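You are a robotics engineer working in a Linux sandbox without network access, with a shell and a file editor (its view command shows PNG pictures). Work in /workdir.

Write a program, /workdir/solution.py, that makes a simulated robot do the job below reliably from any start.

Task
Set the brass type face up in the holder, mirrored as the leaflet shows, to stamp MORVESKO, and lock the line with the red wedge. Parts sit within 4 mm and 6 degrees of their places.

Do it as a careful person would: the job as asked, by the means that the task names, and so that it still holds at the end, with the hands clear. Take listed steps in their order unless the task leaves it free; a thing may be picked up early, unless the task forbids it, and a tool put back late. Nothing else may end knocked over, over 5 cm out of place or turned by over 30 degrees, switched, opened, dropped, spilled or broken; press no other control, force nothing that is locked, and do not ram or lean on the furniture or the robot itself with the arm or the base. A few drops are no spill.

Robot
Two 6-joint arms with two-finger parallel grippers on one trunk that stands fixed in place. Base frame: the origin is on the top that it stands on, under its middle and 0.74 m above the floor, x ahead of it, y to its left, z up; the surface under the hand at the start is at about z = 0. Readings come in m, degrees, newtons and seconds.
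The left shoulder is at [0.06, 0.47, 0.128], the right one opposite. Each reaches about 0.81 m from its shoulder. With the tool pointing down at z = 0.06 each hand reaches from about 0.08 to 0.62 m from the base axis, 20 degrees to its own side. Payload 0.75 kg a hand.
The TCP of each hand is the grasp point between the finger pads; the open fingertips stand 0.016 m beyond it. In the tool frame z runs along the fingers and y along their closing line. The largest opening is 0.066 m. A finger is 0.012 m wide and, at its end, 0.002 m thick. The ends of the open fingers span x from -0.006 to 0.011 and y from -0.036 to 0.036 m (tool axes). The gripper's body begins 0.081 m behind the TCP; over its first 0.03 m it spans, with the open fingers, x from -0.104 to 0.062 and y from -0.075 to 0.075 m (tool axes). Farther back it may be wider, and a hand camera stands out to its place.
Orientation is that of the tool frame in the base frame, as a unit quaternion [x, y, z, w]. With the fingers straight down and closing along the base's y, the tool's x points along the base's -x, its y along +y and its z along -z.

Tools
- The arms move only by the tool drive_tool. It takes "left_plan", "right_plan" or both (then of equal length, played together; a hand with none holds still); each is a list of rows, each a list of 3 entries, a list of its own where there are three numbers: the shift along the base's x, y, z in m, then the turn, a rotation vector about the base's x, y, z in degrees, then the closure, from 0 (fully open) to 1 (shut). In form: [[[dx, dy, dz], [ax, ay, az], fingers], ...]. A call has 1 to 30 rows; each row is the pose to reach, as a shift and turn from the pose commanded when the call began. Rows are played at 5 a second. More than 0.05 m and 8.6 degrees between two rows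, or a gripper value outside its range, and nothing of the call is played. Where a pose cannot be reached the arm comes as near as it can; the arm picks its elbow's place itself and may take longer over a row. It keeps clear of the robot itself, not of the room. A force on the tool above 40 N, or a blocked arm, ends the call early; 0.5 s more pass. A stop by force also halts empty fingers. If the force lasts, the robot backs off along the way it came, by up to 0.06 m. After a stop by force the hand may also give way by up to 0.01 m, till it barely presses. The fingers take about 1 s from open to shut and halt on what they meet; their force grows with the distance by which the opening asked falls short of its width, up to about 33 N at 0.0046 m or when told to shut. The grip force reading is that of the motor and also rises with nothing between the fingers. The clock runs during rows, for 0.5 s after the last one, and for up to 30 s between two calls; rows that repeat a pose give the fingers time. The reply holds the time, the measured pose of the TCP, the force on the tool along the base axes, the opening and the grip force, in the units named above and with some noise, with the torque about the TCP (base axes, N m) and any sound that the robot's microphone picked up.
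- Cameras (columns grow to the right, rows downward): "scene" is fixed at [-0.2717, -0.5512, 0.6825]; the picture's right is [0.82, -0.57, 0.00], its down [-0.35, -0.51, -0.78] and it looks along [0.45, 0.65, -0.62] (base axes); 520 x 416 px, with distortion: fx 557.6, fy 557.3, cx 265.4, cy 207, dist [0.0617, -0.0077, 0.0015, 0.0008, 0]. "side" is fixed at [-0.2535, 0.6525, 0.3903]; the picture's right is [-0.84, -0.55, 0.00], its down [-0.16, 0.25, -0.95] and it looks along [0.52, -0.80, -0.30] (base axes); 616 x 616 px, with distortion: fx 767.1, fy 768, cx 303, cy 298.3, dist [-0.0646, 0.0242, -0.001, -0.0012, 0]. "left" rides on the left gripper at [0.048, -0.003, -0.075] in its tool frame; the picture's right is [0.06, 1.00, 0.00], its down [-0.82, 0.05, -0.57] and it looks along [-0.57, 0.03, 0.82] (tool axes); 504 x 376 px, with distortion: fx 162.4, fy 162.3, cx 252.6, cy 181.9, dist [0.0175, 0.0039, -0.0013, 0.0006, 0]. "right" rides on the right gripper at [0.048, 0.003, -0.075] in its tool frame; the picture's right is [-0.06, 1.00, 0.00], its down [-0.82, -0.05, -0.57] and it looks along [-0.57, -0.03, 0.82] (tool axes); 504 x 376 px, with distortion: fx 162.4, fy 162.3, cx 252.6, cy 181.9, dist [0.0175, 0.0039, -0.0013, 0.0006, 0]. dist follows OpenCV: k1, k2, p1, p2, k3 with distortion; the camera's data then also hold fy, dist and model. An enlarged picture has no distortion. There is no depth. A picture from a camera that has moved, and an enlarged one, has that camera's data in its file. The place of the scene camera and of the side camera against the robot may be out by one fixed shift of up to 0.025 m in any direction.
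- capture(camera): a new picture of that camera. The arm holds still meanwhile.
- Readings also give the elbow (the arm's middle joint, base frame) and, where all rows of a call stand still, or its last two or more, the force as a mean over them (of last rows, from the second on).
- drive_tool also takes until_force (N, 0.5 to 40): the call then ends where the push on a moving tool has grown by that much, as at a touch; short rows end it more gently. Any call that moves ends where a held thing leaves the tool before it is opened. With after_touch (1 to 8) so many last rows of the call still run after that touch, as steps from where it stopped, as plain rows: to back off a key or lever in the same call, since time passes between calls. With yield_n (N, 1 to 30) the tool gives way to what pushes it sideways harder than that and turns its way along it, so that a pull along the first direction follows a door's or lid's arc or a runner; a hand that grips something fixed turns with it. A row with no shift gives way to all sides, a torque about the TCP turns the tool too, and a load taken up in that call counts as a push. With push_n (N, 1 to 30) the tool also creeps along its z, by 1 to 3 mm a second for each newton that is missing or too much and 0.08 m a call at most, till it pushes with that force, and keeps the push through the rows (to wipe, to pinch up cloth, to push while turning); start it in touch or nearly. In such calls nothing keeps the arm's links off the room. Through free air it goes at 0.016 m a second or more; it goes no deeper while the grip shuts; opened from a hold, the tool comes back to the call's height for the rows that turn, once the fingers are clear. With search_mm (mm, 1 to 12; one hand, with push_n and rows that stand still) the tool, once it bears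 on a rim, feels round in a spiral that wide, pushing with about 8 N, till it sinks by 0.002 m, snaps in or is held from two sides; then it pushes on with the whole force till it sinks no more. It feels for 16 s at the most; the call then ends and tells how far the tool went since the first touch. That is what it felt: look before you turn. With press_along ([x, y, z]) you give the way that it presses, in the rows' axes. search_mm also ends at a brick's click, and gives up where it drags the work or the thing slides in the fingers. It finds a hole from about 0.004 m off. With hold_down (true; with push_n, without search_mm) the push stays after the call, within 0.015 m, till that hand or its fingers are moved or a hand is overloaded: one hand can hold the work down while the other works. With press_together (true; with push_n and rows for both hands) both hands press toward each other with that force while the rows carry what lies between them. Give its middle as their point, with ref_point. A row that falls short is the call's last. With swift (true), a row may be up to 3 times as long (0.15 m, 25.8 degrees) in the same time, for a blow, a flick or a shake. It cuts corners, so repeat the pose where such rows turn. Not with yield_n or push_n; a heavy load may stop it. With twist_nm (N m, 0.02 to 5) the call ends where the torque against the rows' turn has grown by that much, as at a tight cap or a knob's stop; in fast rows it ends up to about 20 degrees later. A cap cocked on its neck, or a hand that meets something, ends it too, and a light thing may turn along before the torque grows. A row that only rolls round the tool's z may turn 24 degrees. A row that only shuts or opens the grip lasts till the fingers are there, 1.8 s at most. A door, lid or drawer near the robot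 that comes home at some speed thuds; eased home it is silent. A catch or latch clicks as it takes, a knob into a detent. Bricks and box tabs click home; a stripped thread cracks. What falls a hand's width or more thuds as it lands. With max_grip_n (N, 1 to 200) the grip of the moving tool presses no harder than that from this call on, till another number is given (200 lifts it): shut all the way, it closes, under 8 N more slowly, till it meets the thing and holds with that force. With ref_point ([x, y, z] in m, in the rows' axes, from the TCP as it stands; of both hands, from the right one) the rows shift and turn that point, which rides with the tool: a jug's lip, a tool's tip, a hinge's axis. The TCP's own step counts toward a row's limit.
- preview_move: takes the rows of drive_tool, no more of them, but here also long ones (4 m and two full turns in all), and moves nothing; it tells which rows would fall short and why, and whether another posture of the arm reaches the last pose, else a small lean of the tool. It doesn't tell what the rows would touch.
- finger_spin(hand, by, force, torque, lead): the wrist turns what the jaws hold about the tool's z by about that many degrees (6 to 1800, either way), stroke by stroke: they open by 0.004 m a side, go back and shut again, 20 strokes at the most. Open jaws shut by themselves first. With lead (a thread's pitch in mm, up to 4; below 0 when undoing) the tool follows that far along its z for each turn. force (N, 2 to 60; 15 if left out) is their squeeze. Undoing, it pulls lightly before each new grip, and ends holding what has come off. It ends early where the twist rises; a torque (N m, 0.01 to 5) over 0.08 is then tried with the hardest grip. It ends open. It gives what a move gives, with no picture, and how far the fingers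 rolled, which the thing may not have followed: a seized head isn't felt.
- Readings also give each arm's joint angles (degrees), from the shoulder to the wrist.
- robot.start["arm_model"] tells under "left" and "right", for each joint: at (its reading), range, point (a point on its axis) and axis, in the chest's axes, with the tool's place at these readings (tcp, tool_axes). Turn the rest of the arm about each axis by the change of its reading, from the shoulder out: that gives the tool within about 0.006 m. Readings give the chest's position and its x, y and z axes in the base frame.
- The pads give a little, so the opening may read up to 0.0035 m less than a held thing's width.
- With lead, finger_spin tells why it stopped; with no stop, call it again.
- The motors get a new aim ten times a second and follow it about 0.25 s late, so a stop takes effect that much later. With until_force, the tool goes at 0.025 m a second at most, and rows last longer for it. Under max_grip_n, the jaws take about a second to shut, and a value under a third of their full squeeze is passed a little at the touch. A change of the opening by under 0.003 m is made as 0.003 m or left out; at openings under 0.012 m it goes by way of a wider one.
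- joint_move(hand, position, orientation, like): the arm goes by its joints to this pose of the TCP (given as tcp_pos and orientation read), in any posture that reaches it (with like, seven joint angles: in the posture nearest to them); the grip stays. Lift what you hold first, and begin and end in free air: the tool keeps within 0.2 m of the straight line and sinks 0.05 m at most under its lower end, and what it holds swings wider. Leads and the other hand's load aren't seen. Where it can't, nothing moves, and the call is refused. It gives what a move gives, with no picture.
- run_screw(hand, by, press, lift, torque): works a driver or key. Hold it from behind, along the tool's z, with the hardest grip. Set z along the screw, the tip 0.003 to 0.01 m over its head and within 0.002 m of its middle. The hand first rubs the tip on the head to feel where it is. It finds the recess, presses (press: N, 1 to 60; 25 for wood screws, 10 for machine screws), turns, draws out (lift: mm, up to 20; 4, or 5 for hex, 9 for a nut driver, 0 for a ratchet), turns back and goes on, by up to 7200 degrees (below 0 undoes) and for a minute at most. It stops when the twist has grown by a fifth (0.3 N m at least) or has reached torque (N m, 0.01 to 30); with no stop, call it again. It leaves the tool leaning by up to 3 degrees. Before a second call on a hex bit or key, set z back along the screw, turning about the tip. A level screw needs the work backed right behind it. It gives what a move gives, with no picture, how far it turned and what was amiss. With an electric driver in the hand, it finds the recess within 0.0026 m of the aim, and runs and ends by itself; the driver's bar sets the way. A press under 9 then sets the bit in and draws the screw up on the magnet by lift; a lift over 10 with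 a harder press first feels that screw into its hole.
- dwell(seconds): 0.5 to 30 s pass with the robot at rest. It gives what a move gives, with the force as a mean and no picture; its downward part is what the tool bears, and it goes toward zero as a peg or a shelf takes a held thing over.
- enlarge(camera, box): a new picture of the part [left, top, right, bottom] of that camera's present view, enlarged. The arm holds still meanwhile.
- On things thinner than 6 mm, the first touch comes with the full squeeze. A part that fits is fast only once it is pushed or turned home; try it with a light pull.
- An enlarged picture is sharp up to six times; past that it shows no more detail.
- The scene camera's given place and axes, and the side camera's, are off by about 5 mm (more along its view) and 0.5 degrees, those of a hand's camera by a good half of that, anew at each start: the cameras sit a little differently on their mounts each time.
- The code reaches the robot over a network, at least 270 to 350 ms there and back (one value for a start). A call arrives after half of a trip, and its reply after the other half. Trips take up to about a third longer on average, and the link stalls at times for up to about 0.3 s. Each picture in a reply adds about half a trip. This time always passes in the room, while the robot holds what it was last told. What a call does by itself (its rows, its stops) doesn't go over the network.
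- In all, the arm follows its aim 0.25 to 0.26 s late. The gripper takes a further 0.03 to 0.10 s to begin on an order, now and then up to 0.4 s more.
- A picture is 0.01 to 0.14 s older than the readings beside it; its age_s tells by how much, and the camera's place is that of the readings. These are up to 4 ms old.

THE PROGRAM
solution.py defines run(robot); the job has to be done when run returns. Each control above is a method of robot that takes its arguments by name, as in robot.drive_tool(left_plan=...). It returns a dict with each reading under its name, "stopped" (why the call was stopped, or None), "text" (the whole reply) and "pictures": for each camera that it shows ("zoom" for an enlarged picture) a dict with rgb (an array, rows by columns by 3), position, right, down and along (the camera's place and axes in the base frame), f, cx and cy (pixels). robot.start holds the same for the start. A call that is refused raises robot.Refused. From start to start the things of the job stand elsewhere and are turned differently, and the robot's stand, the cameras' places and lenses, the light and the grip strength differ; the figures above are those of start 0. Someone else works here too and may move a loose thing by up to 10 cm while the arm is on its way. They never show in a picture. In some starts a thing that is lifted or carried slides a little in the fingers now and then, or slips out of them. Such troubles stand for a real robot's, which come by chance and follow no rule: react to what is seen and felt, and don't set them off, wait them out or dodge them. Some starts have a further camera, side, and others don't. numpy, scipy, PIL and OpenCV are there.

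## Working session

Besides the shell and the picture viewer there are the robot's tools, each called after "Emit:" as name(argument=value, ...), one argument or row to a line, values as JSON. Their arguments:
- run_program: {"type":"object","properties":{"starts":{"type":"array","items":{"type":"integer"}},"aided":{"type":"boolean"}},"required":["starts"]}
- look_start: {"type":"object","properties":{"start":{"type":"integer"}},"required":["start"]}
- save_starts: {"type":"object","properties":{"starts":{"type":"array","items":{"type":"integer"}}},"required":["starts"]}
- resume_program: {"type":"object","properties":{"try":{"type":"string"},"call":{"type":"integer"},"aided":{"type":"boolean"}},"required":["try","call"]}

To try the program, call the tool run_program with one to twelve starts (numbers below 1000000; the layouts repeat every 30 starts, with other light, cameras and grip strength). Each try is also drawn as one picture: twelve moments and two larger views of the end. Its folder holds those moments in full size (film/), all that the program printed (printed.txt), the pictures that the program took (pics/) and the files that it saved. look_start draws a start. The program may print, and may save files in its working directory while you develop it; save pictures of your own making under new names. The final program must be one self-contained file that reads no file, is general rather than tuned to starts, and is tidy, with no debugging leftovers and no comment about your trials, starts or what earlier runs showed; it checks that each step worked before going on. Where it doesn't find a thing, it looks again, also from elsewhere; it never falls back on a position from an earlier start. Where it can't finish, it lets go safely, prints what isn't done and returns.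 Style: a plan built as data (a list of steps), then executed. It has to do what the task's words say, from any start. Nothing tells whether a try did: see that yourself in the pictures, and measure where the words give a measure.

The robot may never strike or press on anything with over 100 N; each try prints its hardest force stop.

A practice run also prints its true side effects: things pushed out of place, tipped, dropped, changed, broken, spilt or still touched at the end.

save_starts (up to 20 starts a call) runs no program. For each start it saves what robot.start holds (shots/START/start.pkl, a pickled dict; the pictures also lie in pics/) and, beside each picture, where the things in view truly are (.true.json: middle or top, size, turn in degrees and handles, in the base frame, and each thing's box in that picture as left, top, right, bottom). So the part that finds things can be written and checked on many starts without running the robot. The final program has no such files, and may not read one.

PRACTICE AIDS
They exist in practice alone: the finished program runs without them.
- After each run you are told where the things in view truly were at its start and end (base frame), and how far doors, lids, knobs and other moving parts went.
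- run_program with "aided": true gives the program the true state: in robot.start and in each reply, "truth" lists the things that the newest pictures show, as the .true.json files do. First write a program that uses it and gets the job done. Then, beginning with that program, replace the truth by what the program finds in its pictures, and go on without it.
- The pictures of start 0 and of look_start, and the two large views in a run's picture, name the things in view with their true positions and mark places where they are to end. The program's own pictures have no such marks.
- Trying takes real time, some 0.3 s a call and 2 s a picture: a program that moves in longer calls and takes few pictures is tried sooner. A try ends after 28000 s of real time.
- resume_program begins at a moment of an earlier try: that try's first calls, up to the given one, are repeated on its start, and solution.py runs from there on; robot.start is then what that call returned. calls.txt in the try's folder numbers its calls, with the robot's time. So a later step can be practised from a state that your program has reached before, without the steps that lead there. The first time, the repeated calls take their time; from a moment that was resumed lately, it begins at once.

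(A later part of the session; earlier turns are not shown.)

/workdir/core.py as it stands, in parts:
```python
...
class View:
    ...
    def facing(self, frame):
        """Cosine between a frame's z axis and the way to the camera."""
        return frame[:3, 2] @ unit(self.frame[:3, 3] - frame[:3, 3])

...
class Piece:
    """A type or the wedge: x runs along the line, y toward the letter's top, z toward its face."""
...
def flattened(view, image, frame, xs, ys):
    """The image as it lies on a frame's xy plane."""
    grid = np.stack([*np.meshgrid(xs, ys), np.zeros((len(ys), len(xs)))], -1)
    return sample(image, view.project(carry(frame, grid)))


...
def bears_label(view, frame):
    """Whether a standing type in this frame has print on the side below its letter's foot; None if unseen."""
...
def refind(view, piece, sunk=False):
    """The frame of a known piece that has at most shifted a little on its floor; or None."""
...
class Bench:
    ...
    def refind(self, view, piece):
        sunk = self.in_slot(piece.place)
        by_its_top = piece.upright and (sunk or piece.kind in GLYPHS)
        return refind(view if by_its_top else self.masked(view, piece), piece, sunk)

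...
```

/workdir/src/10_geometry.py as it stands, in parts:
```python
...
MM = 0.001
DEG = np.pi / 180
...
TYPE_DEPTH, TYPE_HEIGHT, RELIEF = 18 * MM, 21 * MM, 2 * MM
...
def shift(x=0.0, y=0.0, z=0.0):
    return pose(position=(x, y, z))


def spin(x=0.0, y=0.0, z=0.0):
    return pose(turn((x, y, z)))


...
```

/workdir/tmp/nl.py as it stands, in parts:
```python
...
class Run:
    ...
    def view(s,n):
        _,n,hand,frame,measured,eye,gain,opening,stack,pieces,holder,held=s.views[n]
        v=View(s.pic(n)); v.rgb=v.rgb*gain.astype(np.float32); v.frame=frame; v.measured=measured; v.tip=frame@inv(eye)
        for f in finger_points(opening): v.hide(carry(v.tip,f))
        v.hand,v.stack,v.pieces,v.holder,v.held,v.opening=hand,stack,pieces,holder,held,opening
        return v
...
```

```bash
cd /workdir; cat src/40_seeing.py
```

```text
# ---------------------------------------------------------------------------- types and wedge

ON_A_PLANE = np.array([5 * MM, 5 * MM, 1e-5, 1e-4, 1e-4, 0.2])
ANY_WAY = np.array([5 * MM, 5 * MM, 5 * MM, 0.3, 0.3, 0.3])
GLYPH_CELL, GLYPH_CELLS = 0.6 * MM, 43
TO_GLYPH = shift(z=TYPE_HEIGHT / 2 + RELIEF)
COMPASS = np.array([(np.cos(angle), np.sin(angle)) for angle in np.arange(24) * 15 * DEG])
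FACES = [spin(), spin(x=np.pi), spin(x=np.pi / 2), spin(x=-np.pi / 2), spin(y=np.pi / 2), spin(y=-np.pi / 2)]


def rectangle(x, y, z=0.0):
    return np.array([(x, y, z), (-x, y, z), (-x, -y, z), (x, -y, z)])


def glyph_loops(letter):
    return [np.pad(np.reshape(loop, (-1, 2)) * 0.1 * MM, ((0, 0), (0, 1))) for loop in GLYPHS[letter]]


def size_of(kind):
    return WEDGE_SIZE if kind == WEDGE else np.array([TYPE_WIDTHS[kind] * MM, TYPE_DEPTH, TYPE_HEIGHT])


def hull_of(kind, width=None):
    """Corners of a piece around the middle of its body."""
    x, y, z = size_of(kind) / 2
    if kind == WEDGE:
        levels = ((x - MM, y - MM, z), (x, y, z - MM), (x, y, 8 * MM - z), (8.2 * MM, 8.05 * MM, -z))
        return np.vstack([rectangle(*level) for level in levels])
    x = x if width is None else width / 2
    relief = rectangle(x - 2.2 * MM, 6.3 * MM) if kind == UNREAD else glyph_loops(kind)[0]
    return np.vstack([rectangle(x, y, z), rectangle(x, y, -z), carry(TO_GLYPH, relief)])


def resting(kind, frame, floor):
    """The frame raised or lowered till the piece touches a floor."""
    return shift(z=floor - carry(frame, hull_of(kind))[:, 2].min()) @ frame


@dataclass(eq=False)
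class Piece:
    """A type or the wedge: x runs along the line, y toward the letter's top, z toward its face."""
    kind: str
    frame: np.ndarray
    sure: bool = True
    sense_known: bool = False

    @property
    def place(self):
        return self.frame[:3, 3]

    @property
    def upright(self):
        return self.frame[2, 2] > np.cos(8 * DEG)

    @property
    def in_doubt(self):
        """Whether it looks alike both ways round and its label hasn't told which is which."""
        return self.kind in ALIKE_TURNS and not self.sense_known

    @property
    def box(self):
        if not self.sure:
            return shift(*self.place), np.full(3, 13 * MM)
        half = size_of(self.kind) / 2
        return box(self.frame, -half, half + (0, 0, 0 if self.kind == WEDGE else RELIEF))


def patches(view, kind, gap):
    """Pixels of each connected patch of a piece's colour; gaps of so many pixels are bridged."""
    mask = (((view.red if kind == WEDGE else view.brass) > 0.5) & (view.visible > 0)).astype(np.uint8)
    if gap > 3:
        mask = cv2.morphologyEx(mask, cv2.MORPH_OPEN, np.ones((3, 3), np.uint8))
    joined = cv2.morphologyEx(mask, cv2.MORPH_CLOSE, np.ones((gap | 1, gap | 1), np.uint8))
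    labels = cv2.connectedComponents(joined)[1] * mask
    return [np.argwhere(labels == label)[:, ::-1] for label in 1 + np.flatnonzero(np.bincount(labels.ravel())[1:] >= 12)]


def spot_pieces(view):
    """What looks like a type or the wedge in a wide picture, placed as if it stood on the mat."""
    found, mat = [], view.light[mat_mask(view.rgb)]
    least_light = 0.88 * np.median(mat) if mat.size > 0.05 * view.light.size else 0
    for kind in (UNREAD, WEDGE):
        for patch in patches(view, kind, 3):
            cells = tuple(patch.T[::-1])
            shiny = np.percentile(view.brass[cells], 80) > 0.8 and np.percentile(view.light[cells], 90) > least_light
            if kind == UNREAD and not shiny:
                continue
            outline = view.at_height(cv2.convexHull(patch.astype(np.int32))[:, 0], MAT_Z + 10 * MM)
            moments = cv2.moments((outline[:, :2] / MM).astype(np.float32))
            if moments["m00"] > 90 and norm(np.ptp(outline, axis=0)) < 0.1:
                frame = shift(moments["m10"] / moments["m00"] * MM, moments["m01"] / moments["m00"] * MM, outline[0, 2])
                if view.facing(frame) > np.cos(55 * DEG):
                    found.append(Piece(kind, frame, sure=False))
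    return found


def flattened(view, image, frame, xs, ys):
    """The image as it lies on a frame's xy plane."""
    grid = np.stack([*np.meshgrid(xs, ys), np.zeros((len(ys), len(xs)))], -1)
    return sample(image, view.project(carry(frame, grid)))


def in_sight(view, face, xs, ys, least_facing=0.3):
    """Whether a part of a face is turned toward the camera and not hidden."""
    return view.facing(face) > least_facing and flattened(view, view.visible, face, xs, ys).all()


@lru_cache
def glyph_templates(angles):
    """Normalised pictures of each face at each angle, and the masks of those faces."""
    keys, pictures, masks, fine = list(product(GLYPHS, angles)), [], [], 4
    for letter, angle in keys:
        layers = []
        for loops in (glyph_loops(letter), [rectangle(*(size_of(letter)[:2] / 2 - 0.6 * MM))]):
            canvas = np.zeros((GLYPH_CELLS * fine,) * 2, np.float32)
            cells = [carry(spin(z=angle * DEG), loop)[:, :2] / GLYPH_CELL + GLYPH_CELLS / 2 for loop in loops]
            cv2.fillPoly(canvas, [np.round(loop * fine - 0.5).astype(np.int32) for loop in cells], 1)
            layers.append(cv2.resize(canvas, (GLYPH_CELLS,) * 2, interpolation=cv2.INTER_AREA).ravel())
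        glyph, face = layers[0], (layers[1] > 0.5).astype(np.float32)
        pictures.append(unit((glyph - glyph[face > 0].mean()) * face))
        masks.append(face)
    return keys, np.array(pictures).T, np.array(masks).T


def read_glyph(view, face, span, angles=tuple(range(0, 360, 6))):
    """Best match of a letter on the plane of a face frame within span: score, letter and the piece's frame."""
    reach = int(span / GLYPH_CELL)
    steps = np.arange(-reach - GLYPH_CELLS // 2, reach + GLYPH_CELLS // 2 + 1) * GLYPH_CELL
    image = cv2.GaussianBlur(view.light, (0, 0), 0.35 * GLYPH_CELL * view.scale(face[:3, 3]))
    patch = flattened(view, image, face, steps, steps)
    windows = np.lib.stride_tricks.sliding_window_view(patch - patch.mean(), (GLYPH_CELLS,) * 2)
    windows = windows.reshape(-1, GLYPH_CELLS ** 2)
    keys, pictures, masks = glyph_templates(angles)
    scatter = windows ** 2 @ masks - (windows @ masks) ** 2 / masks.sum(0)
    scores = windows @ pictures / np.sqrt(np.maximum(scatter, 0) + 0.1 * masks.sum(0))
    window, best = np.unravel_index(scores.argmax(), scores.shape)
    y, x = (np.array(divmod(window, 2 * reach + 1)) - reach) * GLYPH_CELL
    letter, angle = keys[best]
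    return scores[window, best], letter, face @ shift(x, y) @ spin(z=angle * DEG) @ inv(TO_GLYPH)


def fit_glyph(view, letter, frame, spread):
    """Refine a type's frame by the edges of its letter and its face; returns the share of them that fit as well."""
    rim = rectangle(*size_of(letter)[:2] / 2 - 0.5 * MM, -RELIEF)[::-1]
    outline, reaches = along_edges([*glyph_loops(letter), rim], 0.8 * MM), np.array([1.2, 0.8, 0.7, 0.7, 0.7]) * MM
    fits = [fit_edges(frame @ TO_GLYPH @ spin(z=angle * DEG), outline, [(view, view.light, 0.15)], spread, reaches)
            for angle in ((0, 10, -10, 20, -20, 30, -30, 40, -40) if letter == "O" else (0,))]
    face, share = max(fits, key=lambda fit: round(fit[1], 1))
    return face @ inv(TO_GLYPH), share


def fit_wedge(view, frame):
    """Refine the frame of a standing wedge by the edges of its top; None where it isn't there."""
    half = WEDGE_SIZE / 2 - 0.5 * MM
    top, share = fit_edges(frame @ shift(z=half[2]), along_edges([rectangle(*half[:2])], MM),
                           [(view, view.bright_red, 0.15)], ON_A_PLANE, np.array([3, 2, 1.5, 1, 1]) * MM)
    return top @ shift(z=-half[2]) if share > 0.45 else None


def read_upright(view, middles):
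    """The standing type whose middle is near one of these places, or None."""
    matches = [read_glyph(view, shift(*middle) @ TO_GLYPH, 10 * MM) for middle in middles]
    score, letter, frame = max(matches, key=lambda match: match[0])
    frame, share = fit_glyph(view, letter, frame, ON_A_PLANE)
    level = fit_glyph(view, letter, frame, ANY_WAY)[0][2, 2] > np.cos(13 * DEG)
    return Piece(letter, frame) if score > 0.75 and share > 0.7 and level else None


def bears_label(view, frame):
    """Whether a standing type in this frame has print on the side below its letter's foot; None if unseen."""
    xs, ys = np.arange(-4.5, 4.6, 0.25) * MM, np.arange(0, 8.6, 0.25) * MM
    side = frame @ shift(y=-TYPE_DEPTH / 2) @ spin(x=np.pi / 2)
    if not in_sight(view, side, xs, ys, 0.21) or np.median(flattened(view, view.brass, side, xs, ys)) < 0.6:
        return None
    patch = cv2.GaussianBlur(flattened(view, view.light, side, xs, ys), (0, 0), 0.8)
    ink = cv2.morphologyEx(patch, cv2.MORPH_BLACKHAT, np.ones((9, 9), np.uint8)) / np.median(patch)
    return np.percentile(ink, 92) > 0.065


class Silhouette:
    """How far a piece's patch of colour reaches in each direction of a picture.

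    The foot of a piece that is sunk in the slot tells nothing: it is hidden, or mirrored in the steel.
    """

    def __init__(self, view, kind, place, sunk):
        self.view, self.scale = view, view.scale(place)
        middle = view.project(place)
        near = [patch for patch in patches(view, kind, int(2.5 * MM * self.scale))
                if len(patch) > (6 * MM * self.scale) ** 2 and norm(patch - middle, axis=1).min() < 12 * MM * self.scale]
        self.found = bool(near)
        if near:
            patch = min(near, key=lambda patch: norm(patch.mean(0) - middle))
            self.extent = (patch @ COMPASS.T).max(0) + 0.5
            self.middle = 2 * (self.extent @ COMPASS) / len(COMPASS)
            self.foot = sunk & (COMPASS @ unit(view.project(place - (0, 0, MM)) - middle) > 0.1)
            self.cut = self.foot | ~view.shows(patch[(patch @ COMPASS.T).argmax(0)] + 3 * COMPASS)

    def misses(self, points, trust=1.0):
        """By how many millimetres the points' hull visibly exceeds the patch; a plain offset counts by trust."""
        pixels = self.view.project(points)
        beyond = (pixels @ COMPASS.T - self.extent) / self.scale / MM
        excess = np.minimum(beyond.max(-2), np.where(self.view.shows(pixels)[..., None], beyond, 0).max(-2).clip(0))
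        offset = excess[..., ~self.cut] @ np.linalg.pinv(COMPASS[~self.cut], 0.2).T @ COMPASS.T
        excess = excess - (1 - trust) * offset
        return np.where(self.cut, np.minimum(excess, 0), excess) * ~self.foot


class Fit(NamedTuple):
    """A piece's frame and width, and by how many millimetres it misses its silhouettes."""
    misfit: float
    frame: np.ndarray
    width: float


def fit_silhouettes(silhouettes, kind, frame, spread):
    """Refine a piece's frame, and an unread type's width."""
    def width(x):
        return np.clip(size_of(kind)[0] + x[6] * 3 * MM, 13 * MM, 19.2 * MM) if kind == UNREAD else None

    def misfit(x):
        points = carry(nudged(frame, x[:6] * spread), hull_of(kind, width(x)))
        misses = [each.misses(points, 0.4 if each.view.measured else 0.12) for each in silhouettes]
        return np.concatenate([*misses, 0.2 * x])

    fit = least_squares(misfit, np.zeros(7), loss="soft_l1", f_scale=0.3, diff_step=1e-3, max_nfev=15)
    return Fit(np.minimum(np.abs(fit.fun[:-7]), 1.5).mean(), nudged(frame, fit.x[:6] * spread), width(fit.x))


def meeting_point(silhouettes):
    """Where the lines of sight to the silhouettes' middles come closest."""
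    rays = [unit(each.view.frame[:3, :3] @ each.view.rays(each.middle)) for each in silhouettes]
    across = [np.eye(3) - np.outer(ray, ray) for ray in rays]
    return np.linalg.solve(sum(across), sum(a @ each.view.frame[:3, 3] for a, each in zip(across, silhouettes)))


def rough_frames(silhouettes, kind, width, count):
    """Distinct frames in which a piece would show about these silhouettes."""
    middle = meeting_point(silhouettes)
    turns = Rotation.from_euler("ZYZ", list(product(range(0, 360, 15), range(0, 181, 15), range(0, 180, 15))), True)
    corners = hull_of(kind, width) @ np.swapaxes(turns.as_matrix(), 1, 2) + middle
    costs = sum(np.minimum(np.abs(each.misses(corners, 0)), 2).mean(1) for each in silhouettes)
    frames = []
    for rotation in turns[np.argsort(costs)].as_matrix():
        if all((np.sum(rotation * other[:3, :3], 0) ** (2, 2, 1)).min() < 0.85 for other in frames):
            frames.append(pose(rotation, middle))
        if len(frames) == count:
            return frames


def laid_flat(kind, frame):
    """The frame resting squarely on a floor, if it nearly does; else None."""
    axis = frame[:3, np.argmax(np.abs(frame[2, :3]))]
    axis = axis * np.sign(axis[2])
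    level = nudged(frame, np.append(np.zeros(3), np.cross(axis, (0, 0, 1))))
    flat = min((resting(kind, level, floor) for floor in FLOORS), key=lambda flat: abs(flat[2, 3] - frame[2, 3]))
    return flat if axis[2] > np.cos(8 * DEG) and abs(flat[2, 3] - frame[2, 3]) < 4 * MM else None


def markedness(views, face, ys):
    """From 0 for bare brass to 1 for print or relief on a strip of a face; None if that is unseen."""
    xs, levels = np.arange(-4, 4.1, 0.4) * MM, []
    for view in views:
        if in_sight(view, face, xs, ys):
            patch = cv2.GaussianBlur(flattened(view, view.light, face, xs, ys), (0, 0), 0.7)
            contrast = cv2.morphologyEx(patch, cv2.MORPH_GRADIENT, np.ones((3, 3), np.uint8)) / np.median(patch)
            levels.append(np.percentile(contrast, 92))
    return np.clip((np.median(levels) - 0.04) / 0.08, 0, 1) if levels else None


def wrong_faces(views, fit):
    """How many parts of a type don't look as they should: only its face and its label are marked."""
    half, ys = np.array([fit.width, TYPE_DEPTH, TYPE_HEIGHT]) / 2, np.arange(-3.6, 3.7, 0.4) * MM
    parts = [(shift(z=half[2] + RELIEF / 2), 1), (spin(x=np.pi) @ shift(z=half[2]), 0)]
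    for k, z in product(range(4), (4.5 * MM, -4.5 * MM)):
        parts.append((spin(z=k * np.pi / 2) @ shift(0, -half[1 - k % 2], z) @ spin(x=np.pi / 2), k == 0 and z > 0))
    levels = [(markedness(views, fit.frame @ part, ys), marked) for part, marked in parts]
    return sum(abs(level - marked) for level, marked in levels if level is not None)


def make_out(silhouettes, kind):
    """A piece in any position, from enlarged pictures taken from several sides; or None."""
    views = [each.view for each in silhouettes]
    fits = [fit_silhouettes(silhouettes, kind, frame, ANY_WAY)
            for width in ([None] if kind == WEDGE else [14.5 * MM, 18 * MM])
            for frame in rough_frames(silhouettes, kind, width, 12 if kind == WEDGE else 4)]
    fit = min(fits, key=lambda fit: fit.misfit)
    if kind != WEDGE:
        fits = [fit_silhouettes(silhouettes, kind, fit.frame @ face @ spin(z=angle), ANY_WAY)
                for face, angle in product(FACES, (0, np.pi / 2))]
        fits += [fit._replace(frame=fit.frame @ spin(z=np.pi)) for fit in fits]
        fit = min(fits, key=lambda fit: 3 * fit.misfit + wrong_faces(views, fit))
        if wrong_faces(views, fit) > 2.5:
            return None
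        face, across = fit.frame @ TO_GLYPH, np.arange(-6, 7) * MM
        quarters = tuple(angle + nudge for angle in range(0, 360, 90) for nudge in (-5, 0, 5))
        matches = [read_glyph(view, face, 4 * MM, quarters) for view in views if in_sight(view, face, across, across)]
        score, letter, frame = max(matches, key=lambda match: match[0], default=(0, None, None))
        if score > 0.62:
            kind, fit = letter, fit_silhouettes(silhouettes, letter, frame, ANY_WAY)
    frame, flat = fit.frame, laid_flat(kind, fit.frame)
    if flat is not None and kind != UNREAD:
        frame = fit_silhouettes(silhouettes, kind, flat, ON_A_PLANE).frame
    return Piece(kind, frame) if fit.misfit < 0.6 and 0 < frame[2, 3] < FLOORS[-1] + 15 * MM else None


def refind(view, piece, sunk=False):
    """The frame of a known piece that has at most shifted a little on its floor; or None."""
    if piece.kind in GLYPHS and piece.upright:
        score, letter, frame = read_glyph(view, piece.frame @ TO_GLYPH, 7 * MM, tuple(range(-24, 25, 4)))
        frame, share = fit_glyph(view, letter, frame, ON_A_PLANE)
        return frame if letter == piece.kind and score > 0.68 and share > 0.55 else None
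    if piece.kind == WEDGE and sunk:
        return fit_wedge(view, piece.frame)
    silhouette = Silhouette(view, piece.kind, piece.place, sunk)
    if not silhouette.found:
        return None
    fit = fit_silhouettes([silhouette], piece.kind, piece.frame, ON_A_PLANE)
    return fit.frame if fit.misfit < 0.7 else None


# ---------------------------------------------------------------------------- mat, holder and leaflet

MAP_CELL = 2 * MM
MAP_X, MAP_Y = np.arange(0.03, 0.62, MAP_CELL), np.arange(-0.55, 0.55, MAP_CELL)


def top_view(views, feature, z):
    """A map of a feature at a height, merged from wide pictures; rows run along y."""
    grid = np.stack([*np.meshgrid(MAP_X, MAP_Y), np.full((len(MAP_Y), len(MAP_X)), z)], -1)
    total, weights = 0, 1e-6
    for view in views:
        pixels, sight = view.project(grid), unit(grid - view.frame[:3, 3])
        weight = view.shows(pixels) * (sight @ view.frame[:3, 2] > 0.4) * (sight[..., 2] < -0.45) * sight[..., 2] ** 6
        total, weights = total + weight * sample(feature(view).astype(np.float32), pixels), weights + weight
    return total / weights


def find_mat(views):
    """Least and greatest x and y of the mat, or None."""
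    mat = top_view(views, lambda view: mat_mask(view.rgb), MAT_Z) > 0.5
    xs, ys = MAP_X[mat.sum(0) * MAP_CELL > 0.15], MAP_Y[mat.sum(1) * MAP_CELL > 0.06]
    return np.array([[xs[0], ys[0]], [xs[-1], ys[-1]]]) if len(xs) > 50 and len(ys) > 100 else None


def fit_holder(views, frame, reaches=(2.5, 1.5, 1.2, 1.2, 1.2)):
    """Refine the holder's frame by the outline of its top; None where it isn't there."""
    outline = along_edges([rectangle(*HOLDER_HALF)], MM)
    spread = np.array([5 * MM, 0.15 * MM, 1e-5, 1e-4, 1e-4, 0.3 * DEG])
    frame, share = fit_edges(frame, outline, [(view, view.pale, 0.15) for view in views], spread, np.array(reaches) * MM)
    return frame if share > 0.35 else None


def find_holder(views, mat):
    """The holder's frame, or None."""
    grey = top_view(views, lambda view: view.grey, HOLDER_TOP).astype(np.float32)
    grey *= np.outer((MAP_Y > mat[0, 1]) & (MAP_Y < mat[1, 1]), (MAP_X > mat[0, 0]) & (MAP_X < mat[1, 0]))
    best, frame = 0.45, None
    for angle in np.arange(-20, 21, 2) * DEG:
        inner, outer = np.zeros((2, 111, 111), np.float32)
        for canvas, half in ((inner, HOLDER_HALF), (outer, HOLDER_HALF + 8 * MM)):
            corners = carry(spin(z=angle), rectangle(*half))[:, :2] / MAP_CELL + 55
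            cv2.fillConvexPoly(canvas, np.round(corners).astype(np.int32), 1)
        scores = cv2.filter2D(grey, -1, inner / inner.sum() - (outer - inner) / (outer - inner).sum())
        row, column = np.unravel_index(scores.argmax(), scores.shape)
        if scores[row, column] > best:
            best, frame = scores[row, column], shift(MAP_X[column], MAP_Y[row], HOLDER_TOP) @ spin(z=angle)
    for reaches in ((5, 4, 3), (3, 2), (2, 1.5), (1.5, 1.2)):
        if frame is not None:
            frame = fit_holder([view for view in views if view.facing(frame) > 0.7], frame, reaches)
    return frame


def find_leaflet(views, mat):
    """A box that holds the leaning leaflet; where that isn't seen, a wall behind the whole mat."""
    def paper(view):
        return (view.grey > 0.6) & (view.light > 1.15 * np.median(view.light[mat_mask(view.rgb) | (view.grey < 0.3)]))

    white = ndimage.binary_opening(top_view(views, paper, 0) * (MAP_X > mat[1, 0]) > 0.5, np.ones((3, 2)))
    ys, xs = MAP_Y[white.any(1)], MAP_X[white.argmax(1)][white.any(1)]
    lines = list(product(mat[1, 0] + np.arange(0, 0.15, 2 * MM), np.tan(np.arange(-15, 15.1, 0.5) * DEG)))
    on_line = [np.abs(xs - x - slope * ys) < 3 * MM for x, slope in lines]
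    best = int(np.argmax(np.sum(on_line, 1)))
    (x, slope), ys = lines[best], ys[on_line[best]]
    if len(ys) * MAP_CELL < 0.1:
        x, slope, ys = mat[1, 0] + 15 * MM, 0, mat[:, 1]
    middle, half_width = (ys.min() + ys.max()) / 2, max(np.ptp(ys) / 2, 0.42 - np.ptp(ys) / 2) + 10 * MM
    foot = shift(x + slope * middle - 2 * MM, middle) @ spin(z=-np.arctan(slope)) @ spin(y=26 * DEG)
    return box(foot, (0, -half_width, -0.03), (0.3, half_width, 0.31))
```

```bash
cd /workdir; cat src/10_geometry.py; grep -n " S\b\| S\[\|S?\|INJECT\|TROUBLE" runs/016_start32/trace.txt | cut -c1-200 | head -50; ls runs/016_start32/pics | sed -n '1,400p' | tr '\n' ' ' | cut -c1-3000; cat tmp/mont.py tmp/nl.py
```

```text
"""Set brass type in its holder and lock the line with the wedge.

Lengths are in metres. The world frame is tied to the ruling of the cutting mat, which every
hand-camera picture measures; each arm is calibrated against it while it works.
"""
from copy import copy
from dataclasses import dataclass, replace
from functools import cached_property, lru_cache
from itertools import islice, product
from typing import NamedTuple

import cv2
import numpy as np
from numpy.linalg import inv, norm
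from scipy import ndimage
from scipy.optimize import least_squares
from scipy.spatial.transform import Rotation

LINE = "MORVESKO"
WEDGE, UNREAD = "wedge", "unread type"
SEQUENCE = [*LINE, WEDGE]
ALIKE_TURNS = {"O": (0, 180, 90, 270), "S": (0, 180), "N": (0, 180)}
MM = 0.001
DEG = np.pi / 180

MAT_Z = 12 * MM
MAT_TINT = np.array([0.66, 1.0, 0.82])
RULING = 10 * MM
BOLD_RULING = 50 * MM

TYPE_DEPTH, TYPE_HEIGHT, RELIEF = 18 * MM, 21 * MM, 2 * MM
TYPE_WIDTHS = {"M": 19.0, "O": 17.2, "R": 14.9, "V": 16.1, "E": 13.2, "S": 14.0, "K": 15.5,
               "N": 16.7, "A": 18.0, "T": 14.5, UNREAD: 16.5}
WEDGE_SIZE = np.array([20, 18, 20.5]) * MM

# The holder's frame lies in the middle of the slot's mouth, with x toward the handle.
HOLDER_TOP = MAT_Z + 24 * MM
HOLDER_HALF = np.array([20.75, 86.2]) * MM
SLOT_HALF_LENGTH, SLOT_DEPTH = 74.3 * MM, 12 * MM
SLOT_FLOOR = HOLDER_TOP - SLOT_DEPTH
FLOORS = (0, MAT_Z, SLOT_FLOOR, HOLDER_TOP, SLOT_FLOOR + TYPE_HEIGHT + RELIEF)

# Outlines of the mirrored faces in tenths of a millimetre, counterclockwise around the metal.
GLYPHS = {
    "M": [[-80, 70, -80, -70, -55, -70, -55, 23, 0, -54, 55, 24, 55, -70, 80, -70, 80, 70, 55, 70, 0, -10, -55, 70]],
    "O": [[value for angle in np.arange(20) * sense * np.pi / 10 for value in (a * np.cos(angle), b * np.sin(angle))]
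          for a, b, sense in ((72, 70, 1), (46, 44, -1))],
    "R": [[60, 70, -13, 69, -28, 64, -43, 55, -50, 46, -56, 34, -56, 19, -50, 7, -40, -4, -20, -14, -60, -62,
           -61, -70, -32, -70, 10, -18, 35, -18, 35, -69, 60, -69],
          [-30, 28, -24, 36, -10, 43, 34, 44, 35, 9, 1, 8, -14, 11, -27, 19]],
    "V": [[-66, 70, -10, -68, 10, -69, 67, 70, 40, 70, 0, -25, -39, 69]],
    "E": [[-52, 70, -51, 44, 26, 44, 26, 13, -32, 12, -31, -13, 26, -13, 26, -44, -52, -44, -52, -70, 52, -70, 52, 70]],
    "S": [[-5, 70, -25, 66, -42, 56, -50, 44, -30, 28, -24, 36, -15, 42, -4, 44, 10, 44, 26, 35, 27, 26, 22, 20,
           12, 16, -20, 11, -38, 2, -51, -12, -55, -30, -48, -47, -34, -60, -16, -67, 4, -68, 23, -65, 40, -56,
           50, -42, 30, -27, 24, -35, 14, -40, -10, -42, -26, -33, -27, -24, -22, -18, -14, -14, 20, -9, 38, -1,
           50, 13, 54, 32, 48, 49, 34, 62, 16, 69]],
    "K": [[-63, 69, -62, 60, 2, 8, -63, -62, -63, -69, -34, -69, 21, -9, 38, -22, 38, -69, 63, -69, 63, 69,
           38, 69, 37, 12, -33, 70]],
    "N": [[-69, 69, -69, -69, -43, -70, 43, 29, 43, -69, 69, -69, 69, 69, 44, 70, -43, -29, -43, 69]],
    "A": [[-9, 69, -75, -64, -76, -70, -48, -70, -33, -40, 33, -39, 49, -70, 75, -70, 75, -64, 10, 69],
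          [0, 30, 21, -14, -21, -13]],
    "T": [[-58, 70, -57, 42, -13, 43, -13, -70, 13, -70, 13, 42, 58, 42, 58, 69]],
}


class Trouble(Exception):
    """A step did not work."""


# ---------------------------------------------------------------------------- geometry

def unit(vector):
    return vector / norm(vector, axis=-1, keepdims=True)


def turn(rotvec):
    return Rotation.from_rotvec(rotvec).as_matrix()


def pose(rotation=np.eye(3), position=(0, 0, 0)):
    rotation = np.asarray(rotation)
    out = np.zeros(rotation.shape[:-2] + (4, 4))
    out[..., :3, :3], out[..., :3, 3], out[..., 3, 3] = rotation, position, 1
    return out


def shift(x=0.0, y=0.0, z=0.0):
    return pose(position=(x, y, z))


def spin(x=0.0, y=0.0, z=0.0):
    return pose(turn((x, y, z)))


def carry(frame, points):
    """Points given in a frame, expressed in that frame's parent."""
    return np.asarray(points) @ frame[:3, :3].T + frame[:3, 3]


def difference(a, b):
    """Shift and rotation vector that lead from pose b to pose a."""
    rotation = Rotation.from_matrix(a[..., :3, :3] @ np.swapaxes(b[..., :3, :3], -1, -2))
    return np.concatenate([a[..., :3, 3] - b[..., :3, 3], rotation.as_rotvec()], -1)


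def nudged(frame, step):
    """The frame shifted by step[:3] and turned about its own origin by step[3:]."""
    return pose(turn(step[3:]) @ frame[:3, :3], frame[:3, 3] + step[:3])


def heading(vector):
    return np.arctan2(vector[1], vector[0])


def box(frame, low, high):
    """A box between two corners in a frame, as its own frame and half sizes."""
    return frame @ shift(*np.add(low, high) / 2), np.subtract(high, low) / 2


def box_corners(frame, half):
    return carry(frame, np.array(list(product((-1, 1), repeat=3))) * half)


def box_distance(frame, half, points):
    """Distance of points from a box, negative inside it."""
    beyond = np.abs((points - frame[:3, 3]) @ frame[:3, :3]) - half
    return norm(np.maximum(beyond, 0), axis=-1) + np.minimum(beyond.max(-1), 0)


def hand_down(x, y, z, yaw=0.0, lean=0.0):
    """Fingertip pose; at yaw 0 the camera is on the -x side, and lean > 0 lowers its side."""
    return shift(x, y, z) @ spin(z=yaw) @ spin(y=np.pi - lean)


24: 108   162      replace unread?[ 277.2 -312.    22. ] y0 S[ 278.  -312.    22.5] y69
48: 178   268    INJECT drop onto K
50: 180   272    TROUBLE the O slipped out
85: 277   426    INJECT drop onto E
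87: 279   429    TROUBLE the R slipped out
102: 348   546    INJECT drop onto T
104: 350   549    TROUBLE the R slipped out
168: 599   977    find_label S[ 278.  -312.    22.5] y69
171: 606   988    pick S[ 278.8 -310.8   22.5] y69 right g[0.  0.  3.5]
176: 621  1018      refind S [-0.  -0.4  0.1]
180: 629  1028      refind S [-0.5  0.7  0.1]
181: 629  1028  Done: set the S
233: 765  1227    refind S [-0.9 -0.6  0.1]
000_left.json 000_left.png 000_right.json 000_right.png 000_scene.json 000_scene.png 000_side.json 000_side.png 022_left.json 022_left.png 024_left.json 024_left.png 026_left.json 026_left.png 029_left.json 029_left.png 031_left.json 031_left.png 035_left.json 035_left.png 038_left.json 038_left.png 043_right.json 043_right.png 046_right.json 046_right.png 048_right.json 048_right.png 050_right.json 050_right.png 053_right.json 053_right.png 057_right.json 057_right.png 060_right.json 060_right.png 064_right.json 064_right.png 065_zoom.json 065_zoom.png 073_left.json 073_left.png 074_zoom.json 074_zoom.png 078_left.json 078_left.png 079_zoom.json 079_zoom.png 081_left.json 081_left.png 082_zoom.json 082_zoom.png 085_left.json 085_left.png 086_zoom.json 086_zoom.png 088_left.json 088_left.png 089_zoom.json 089_zoom.png 092_left.json 092_left.png 093_zoom.json 093_zoom.png 095_left.json 095_left.png 096_zoom.json 096_zoom.png 098_left.json 098_left.png 100_zoom.json 100_zoom.png 103_left.json 103_left.png 104_zoom.json 104_zoom.png 107_left.json 107_left.png 108_zoom.json 108_zoom.png 118_right.json 118_right.png 119_zoom.json 119_zoom.png 124_right.json 124_right.png 125_zoom.json 125_zoom.png 129_right.json 129_right.png 130_zoom.json 130_zoom.png 132_right.json 132_right.png 133_zoom.json 133_zoom.png 136_right.json 136_right.png 137_zoom.json 137_zoom.png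 140_right.json 140_right.png 141_zoom.json 141_zoom.png 146_left.json 146_left.png 147_zoom.json 147_zoom.png 152_left.json 152_left.png 153_zoom.json 153_zoom.png 163_left.json 163_left.png 164_zoom.json 164_zoom.png 177_left.json 177_left.png 178_zoom.json 178_zoom.png 185_left.json 185_left.png 186_zoom.json 186_zoom.png 196_right.json 196_right.png 197_zoom.json 197_zoom.png 215_right.json 215_right.png 216_zoom.json 216_zoom.png 218_right.json 218_right.png 219_zoom.json 219_zoom.png 222_right.json 222_right.png 223_zoom.json 223_zoom.png 225_right.json 225_right.png 226_zoom.json 226_zoom.png 228_right.json 228_right.png 229_zoom.json 229_zoom.png 234_right.json 234_right.png 235_zoom.json 235_zoom.png 249_right.json 249_right.png 259_right.json 259_right.png 260_zoom.json 260_zoom.png 265_right.json 265_right.png 266_zoom.json 266_zoom.png 285_right.json 285_right.png 286_zoom.json 286_zoom.png 294_right.json 294_right.png 295_zoom.json 295_zoom.png 303_left.json 303_left.png 304_zoom.json 304_zoom.png 324_left.json 324_left.png 325_zoom.json 325_zoom.png 327_left.json 327_left.png 328_zoom.json 328_zoom.png 330_left.json 330_left.png 331_zoom.json 331_zoom.png 333_left.json 333_left.png 334_zoom.json 334_zoom.png 336_left.json 336_left.png 337_zoom.json 337_zoom.png 340_left.json 340_left.png 341_zoom.json 341_zoom.png 348_left.json 348_left.png 349_zoom.json 349_zoom.png 361_left.json 361_left.png 371_left.json 371_left.png 372_zoom.json 372_zoom.png 380_right.json 380_right.png 381_zoom.json 381_zoom.png 398_right.json 398_right.png 399_zoom.json 399_zoom.png 401_right.json 401_right
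from nl import *
def mont(name,ns,out='m1.png',size=(400,300),cols=4):
    R=Run(name); ims=[]
    for n in ns:
        if n not in R.files: continue
        im=cv2.resize(np.clip(R.pic(n)['rgb'],0,255).astype(np.uint8)[...,::-1],size,interpolation=cv2.INTER_AREA).copy()
        cv2.putText(im,'%s %d'%(name[4:],n),(2,14),0,0.5,(255,255,255),1); ims.append(im)
    ims+=[ims[0]*0]*(-len(ims)%cols)
    cv2.imwrite(out,np.vstack([np.hstack(ims[k:k+cols]) for k in range(0,len(ims),cols)]))
    return R
if __name__=='__main__':
    a=sys.argv
    ns=[]
    for x in a[3:]:
        if '-' in x: l,h=map(int,x.split('-')); ns+=list(range(l,h+1))
        else: ns.append(int(x))
    mont(a[1],ns,a[2])
import sys,pickle,json,glob,os
sys.path.insert(0,'/workdir')
import numpy as np, cv2
from core import *
np.set_printoptions(precision=2,suppress=True,linewidth=200)
class Run:
    def __init__(s,name):
        s.dir='/workdir/runs/'+name; d=pickle.load(open(s.dir+'/notes.pkl','rb')); s.__dict__.update(d)
        s.calls={n[1]:n for n in s.notes if n[0]=='call'}; s.views={n[1]:n for n in s.notes if n[0]=='view'}
        fs=sorted((x for x in glob.glob(s.dir+'/pics/*.png') if not os.path.basename(x).startswith('000')),key=lambda x:int(os.path.basename(x).split('_')[0]))
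        ns=[n for n,c in s.calls.items() if c[2] in('capture','enlarge')]
        if len(fs)!=len(ns): print('pics',len(fs),'calls',len(ns))
        s.files=dict(zip(ns,fs))
    def reading(s,n):
        return next(s.calls[k][4] for k in range(n,0,-1) if 'left_tcp_pos' in s.calls[k][4])
    def pic(s,n):
        f=s.files.get(n)
        if not f: return None
        p=json.load(open(f[:-4]+'.json')); p['rgb']=cv2.imread(f)[...,::-1]; return p
    def view(s,n):
        _,n,hand,frame,measured,eye,gain,opening,stack,pieces,holder,held=s.views[n]
        v=View(s.pic(n)); v.rgb=v.rgb*gain.astype(np.float32); v.frame=frame; v.measured=measured; v.tip=frame@inv(eye)
        for f in finger_points(opening): v.hide(carry(v.tip,f))
        v.hand,v.stack,v.pieces,v.holder,v.held,v.opening=hand,stack,pieces,holder,held,opening
        return v
def tcp(r,h):
    return pose(Rotation.from_quat(r[h+'_orientation']).as_matrix(),r[h+'_tcp_pos'])
```

```bash
cd /workdir/tmp; python -c "
from nl import *
R=Run('016_start32')
print([n for n in R.files if 590<n<640])
"; python mont.py 016_start32 m1.png 599-629
```

```text
[598, 599, 605, 606, 610, 611, 620, 621, 628, 629, 634, 635]
```

View /workdir/tmp/m1.png

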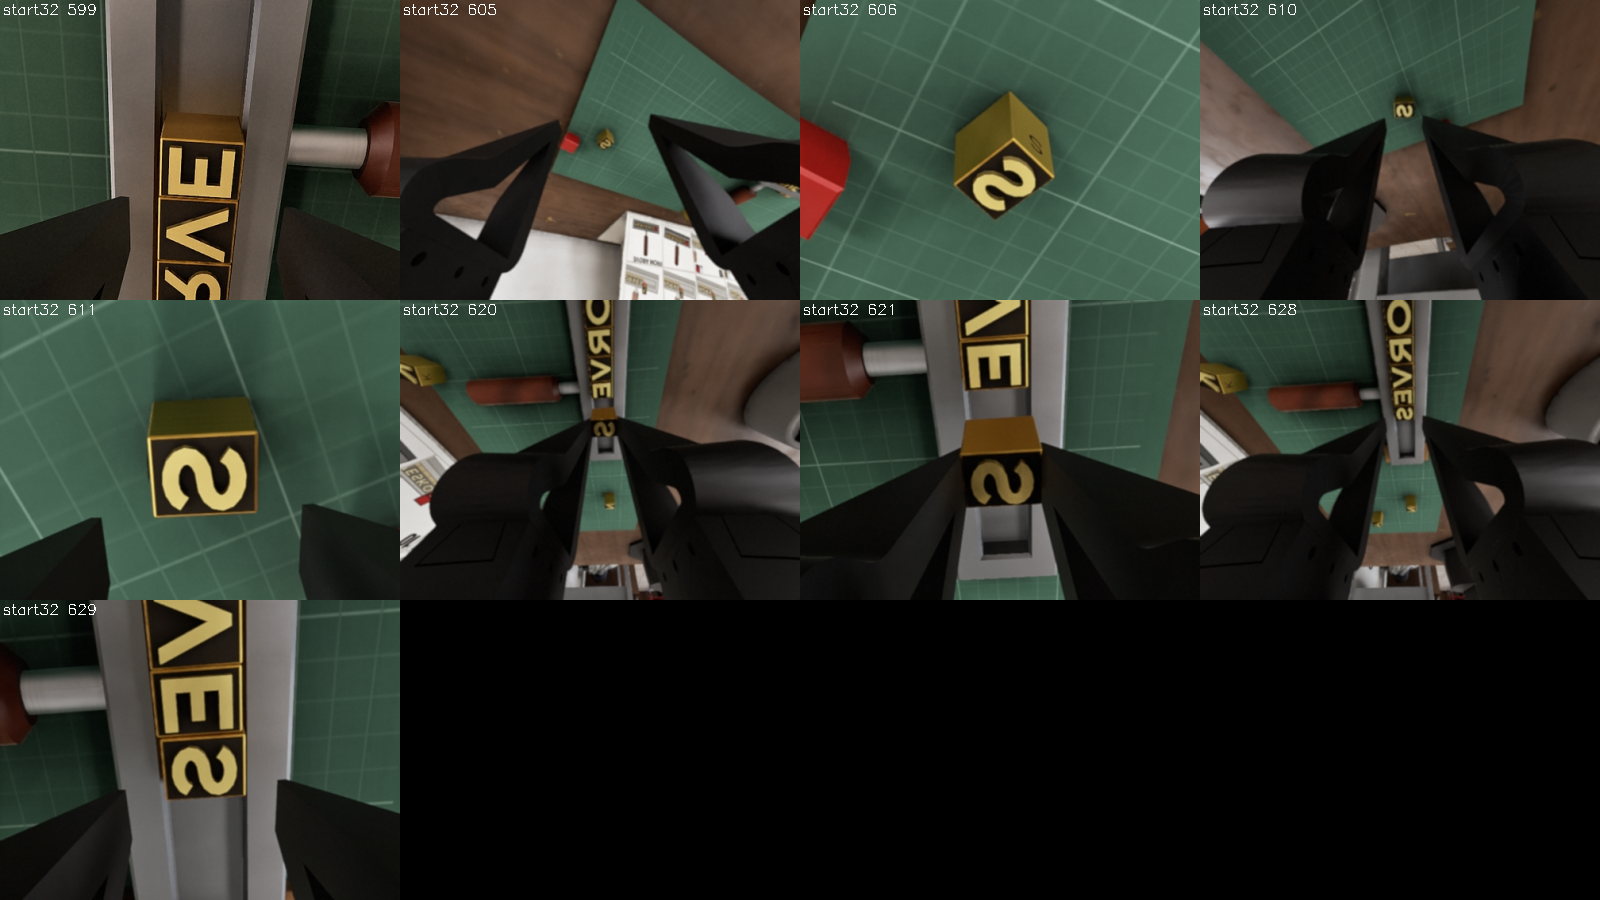

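```bash
cd /workdir/tmp; cat > t20.py <<'E'
from nl import *
R=Run('016_start32'); v=R.view(606)
p=[Piece(k,f) for k,f,s in v.pieces if k=='S'][0]
fr=refind(v,p); print(fr[:3,3]*1000)
ims=[]
for a in (0,180):
    frame=fr@spin(z=a*DEG)
    xs, ys = np.arange(-4.5, 4.6, 0.25) * MM, np.arange(0, 8.6, 0.25) * MM
    side = frame @ shift(y=-TYPE_DEPTH / 2) @ spin(x=np.pi / 2)
    print(a,v.facing(side),bears_label(v,frame))
    patch = cv2.GaussianBlur(flattened(v, v.light, side, xs, ys), (0, 0), 0.8)
    ink = cv2.morphologyEx(patch, cv2.MORPH_BLACKHAT, np.ones((9, 9), np.uint8)) / np.median(patch)
    print(np.percentile(ink,[50,80,92,97]))
    big=flattened(v, v.light, side, np.arange(-9,9.1,.25)*MM, np.arange(-12,12.1,.25)*MM)
    ims.append(cv2.resize(big[::-1],None,fx=6,fy=6))
cv2.imwrite('m1.png',np.clip(np.hstack(ims)*1.8,0,255).astype(np.uint8))
E
python t20.py
```

```text
[ 278.84 -310.82   22.5 ]
0 -0.38597566581347864 None
[0.   0.12 0.37 0.52]
180 0.29852869635586693 False
[0.   0.03 0.06 0.11]
```

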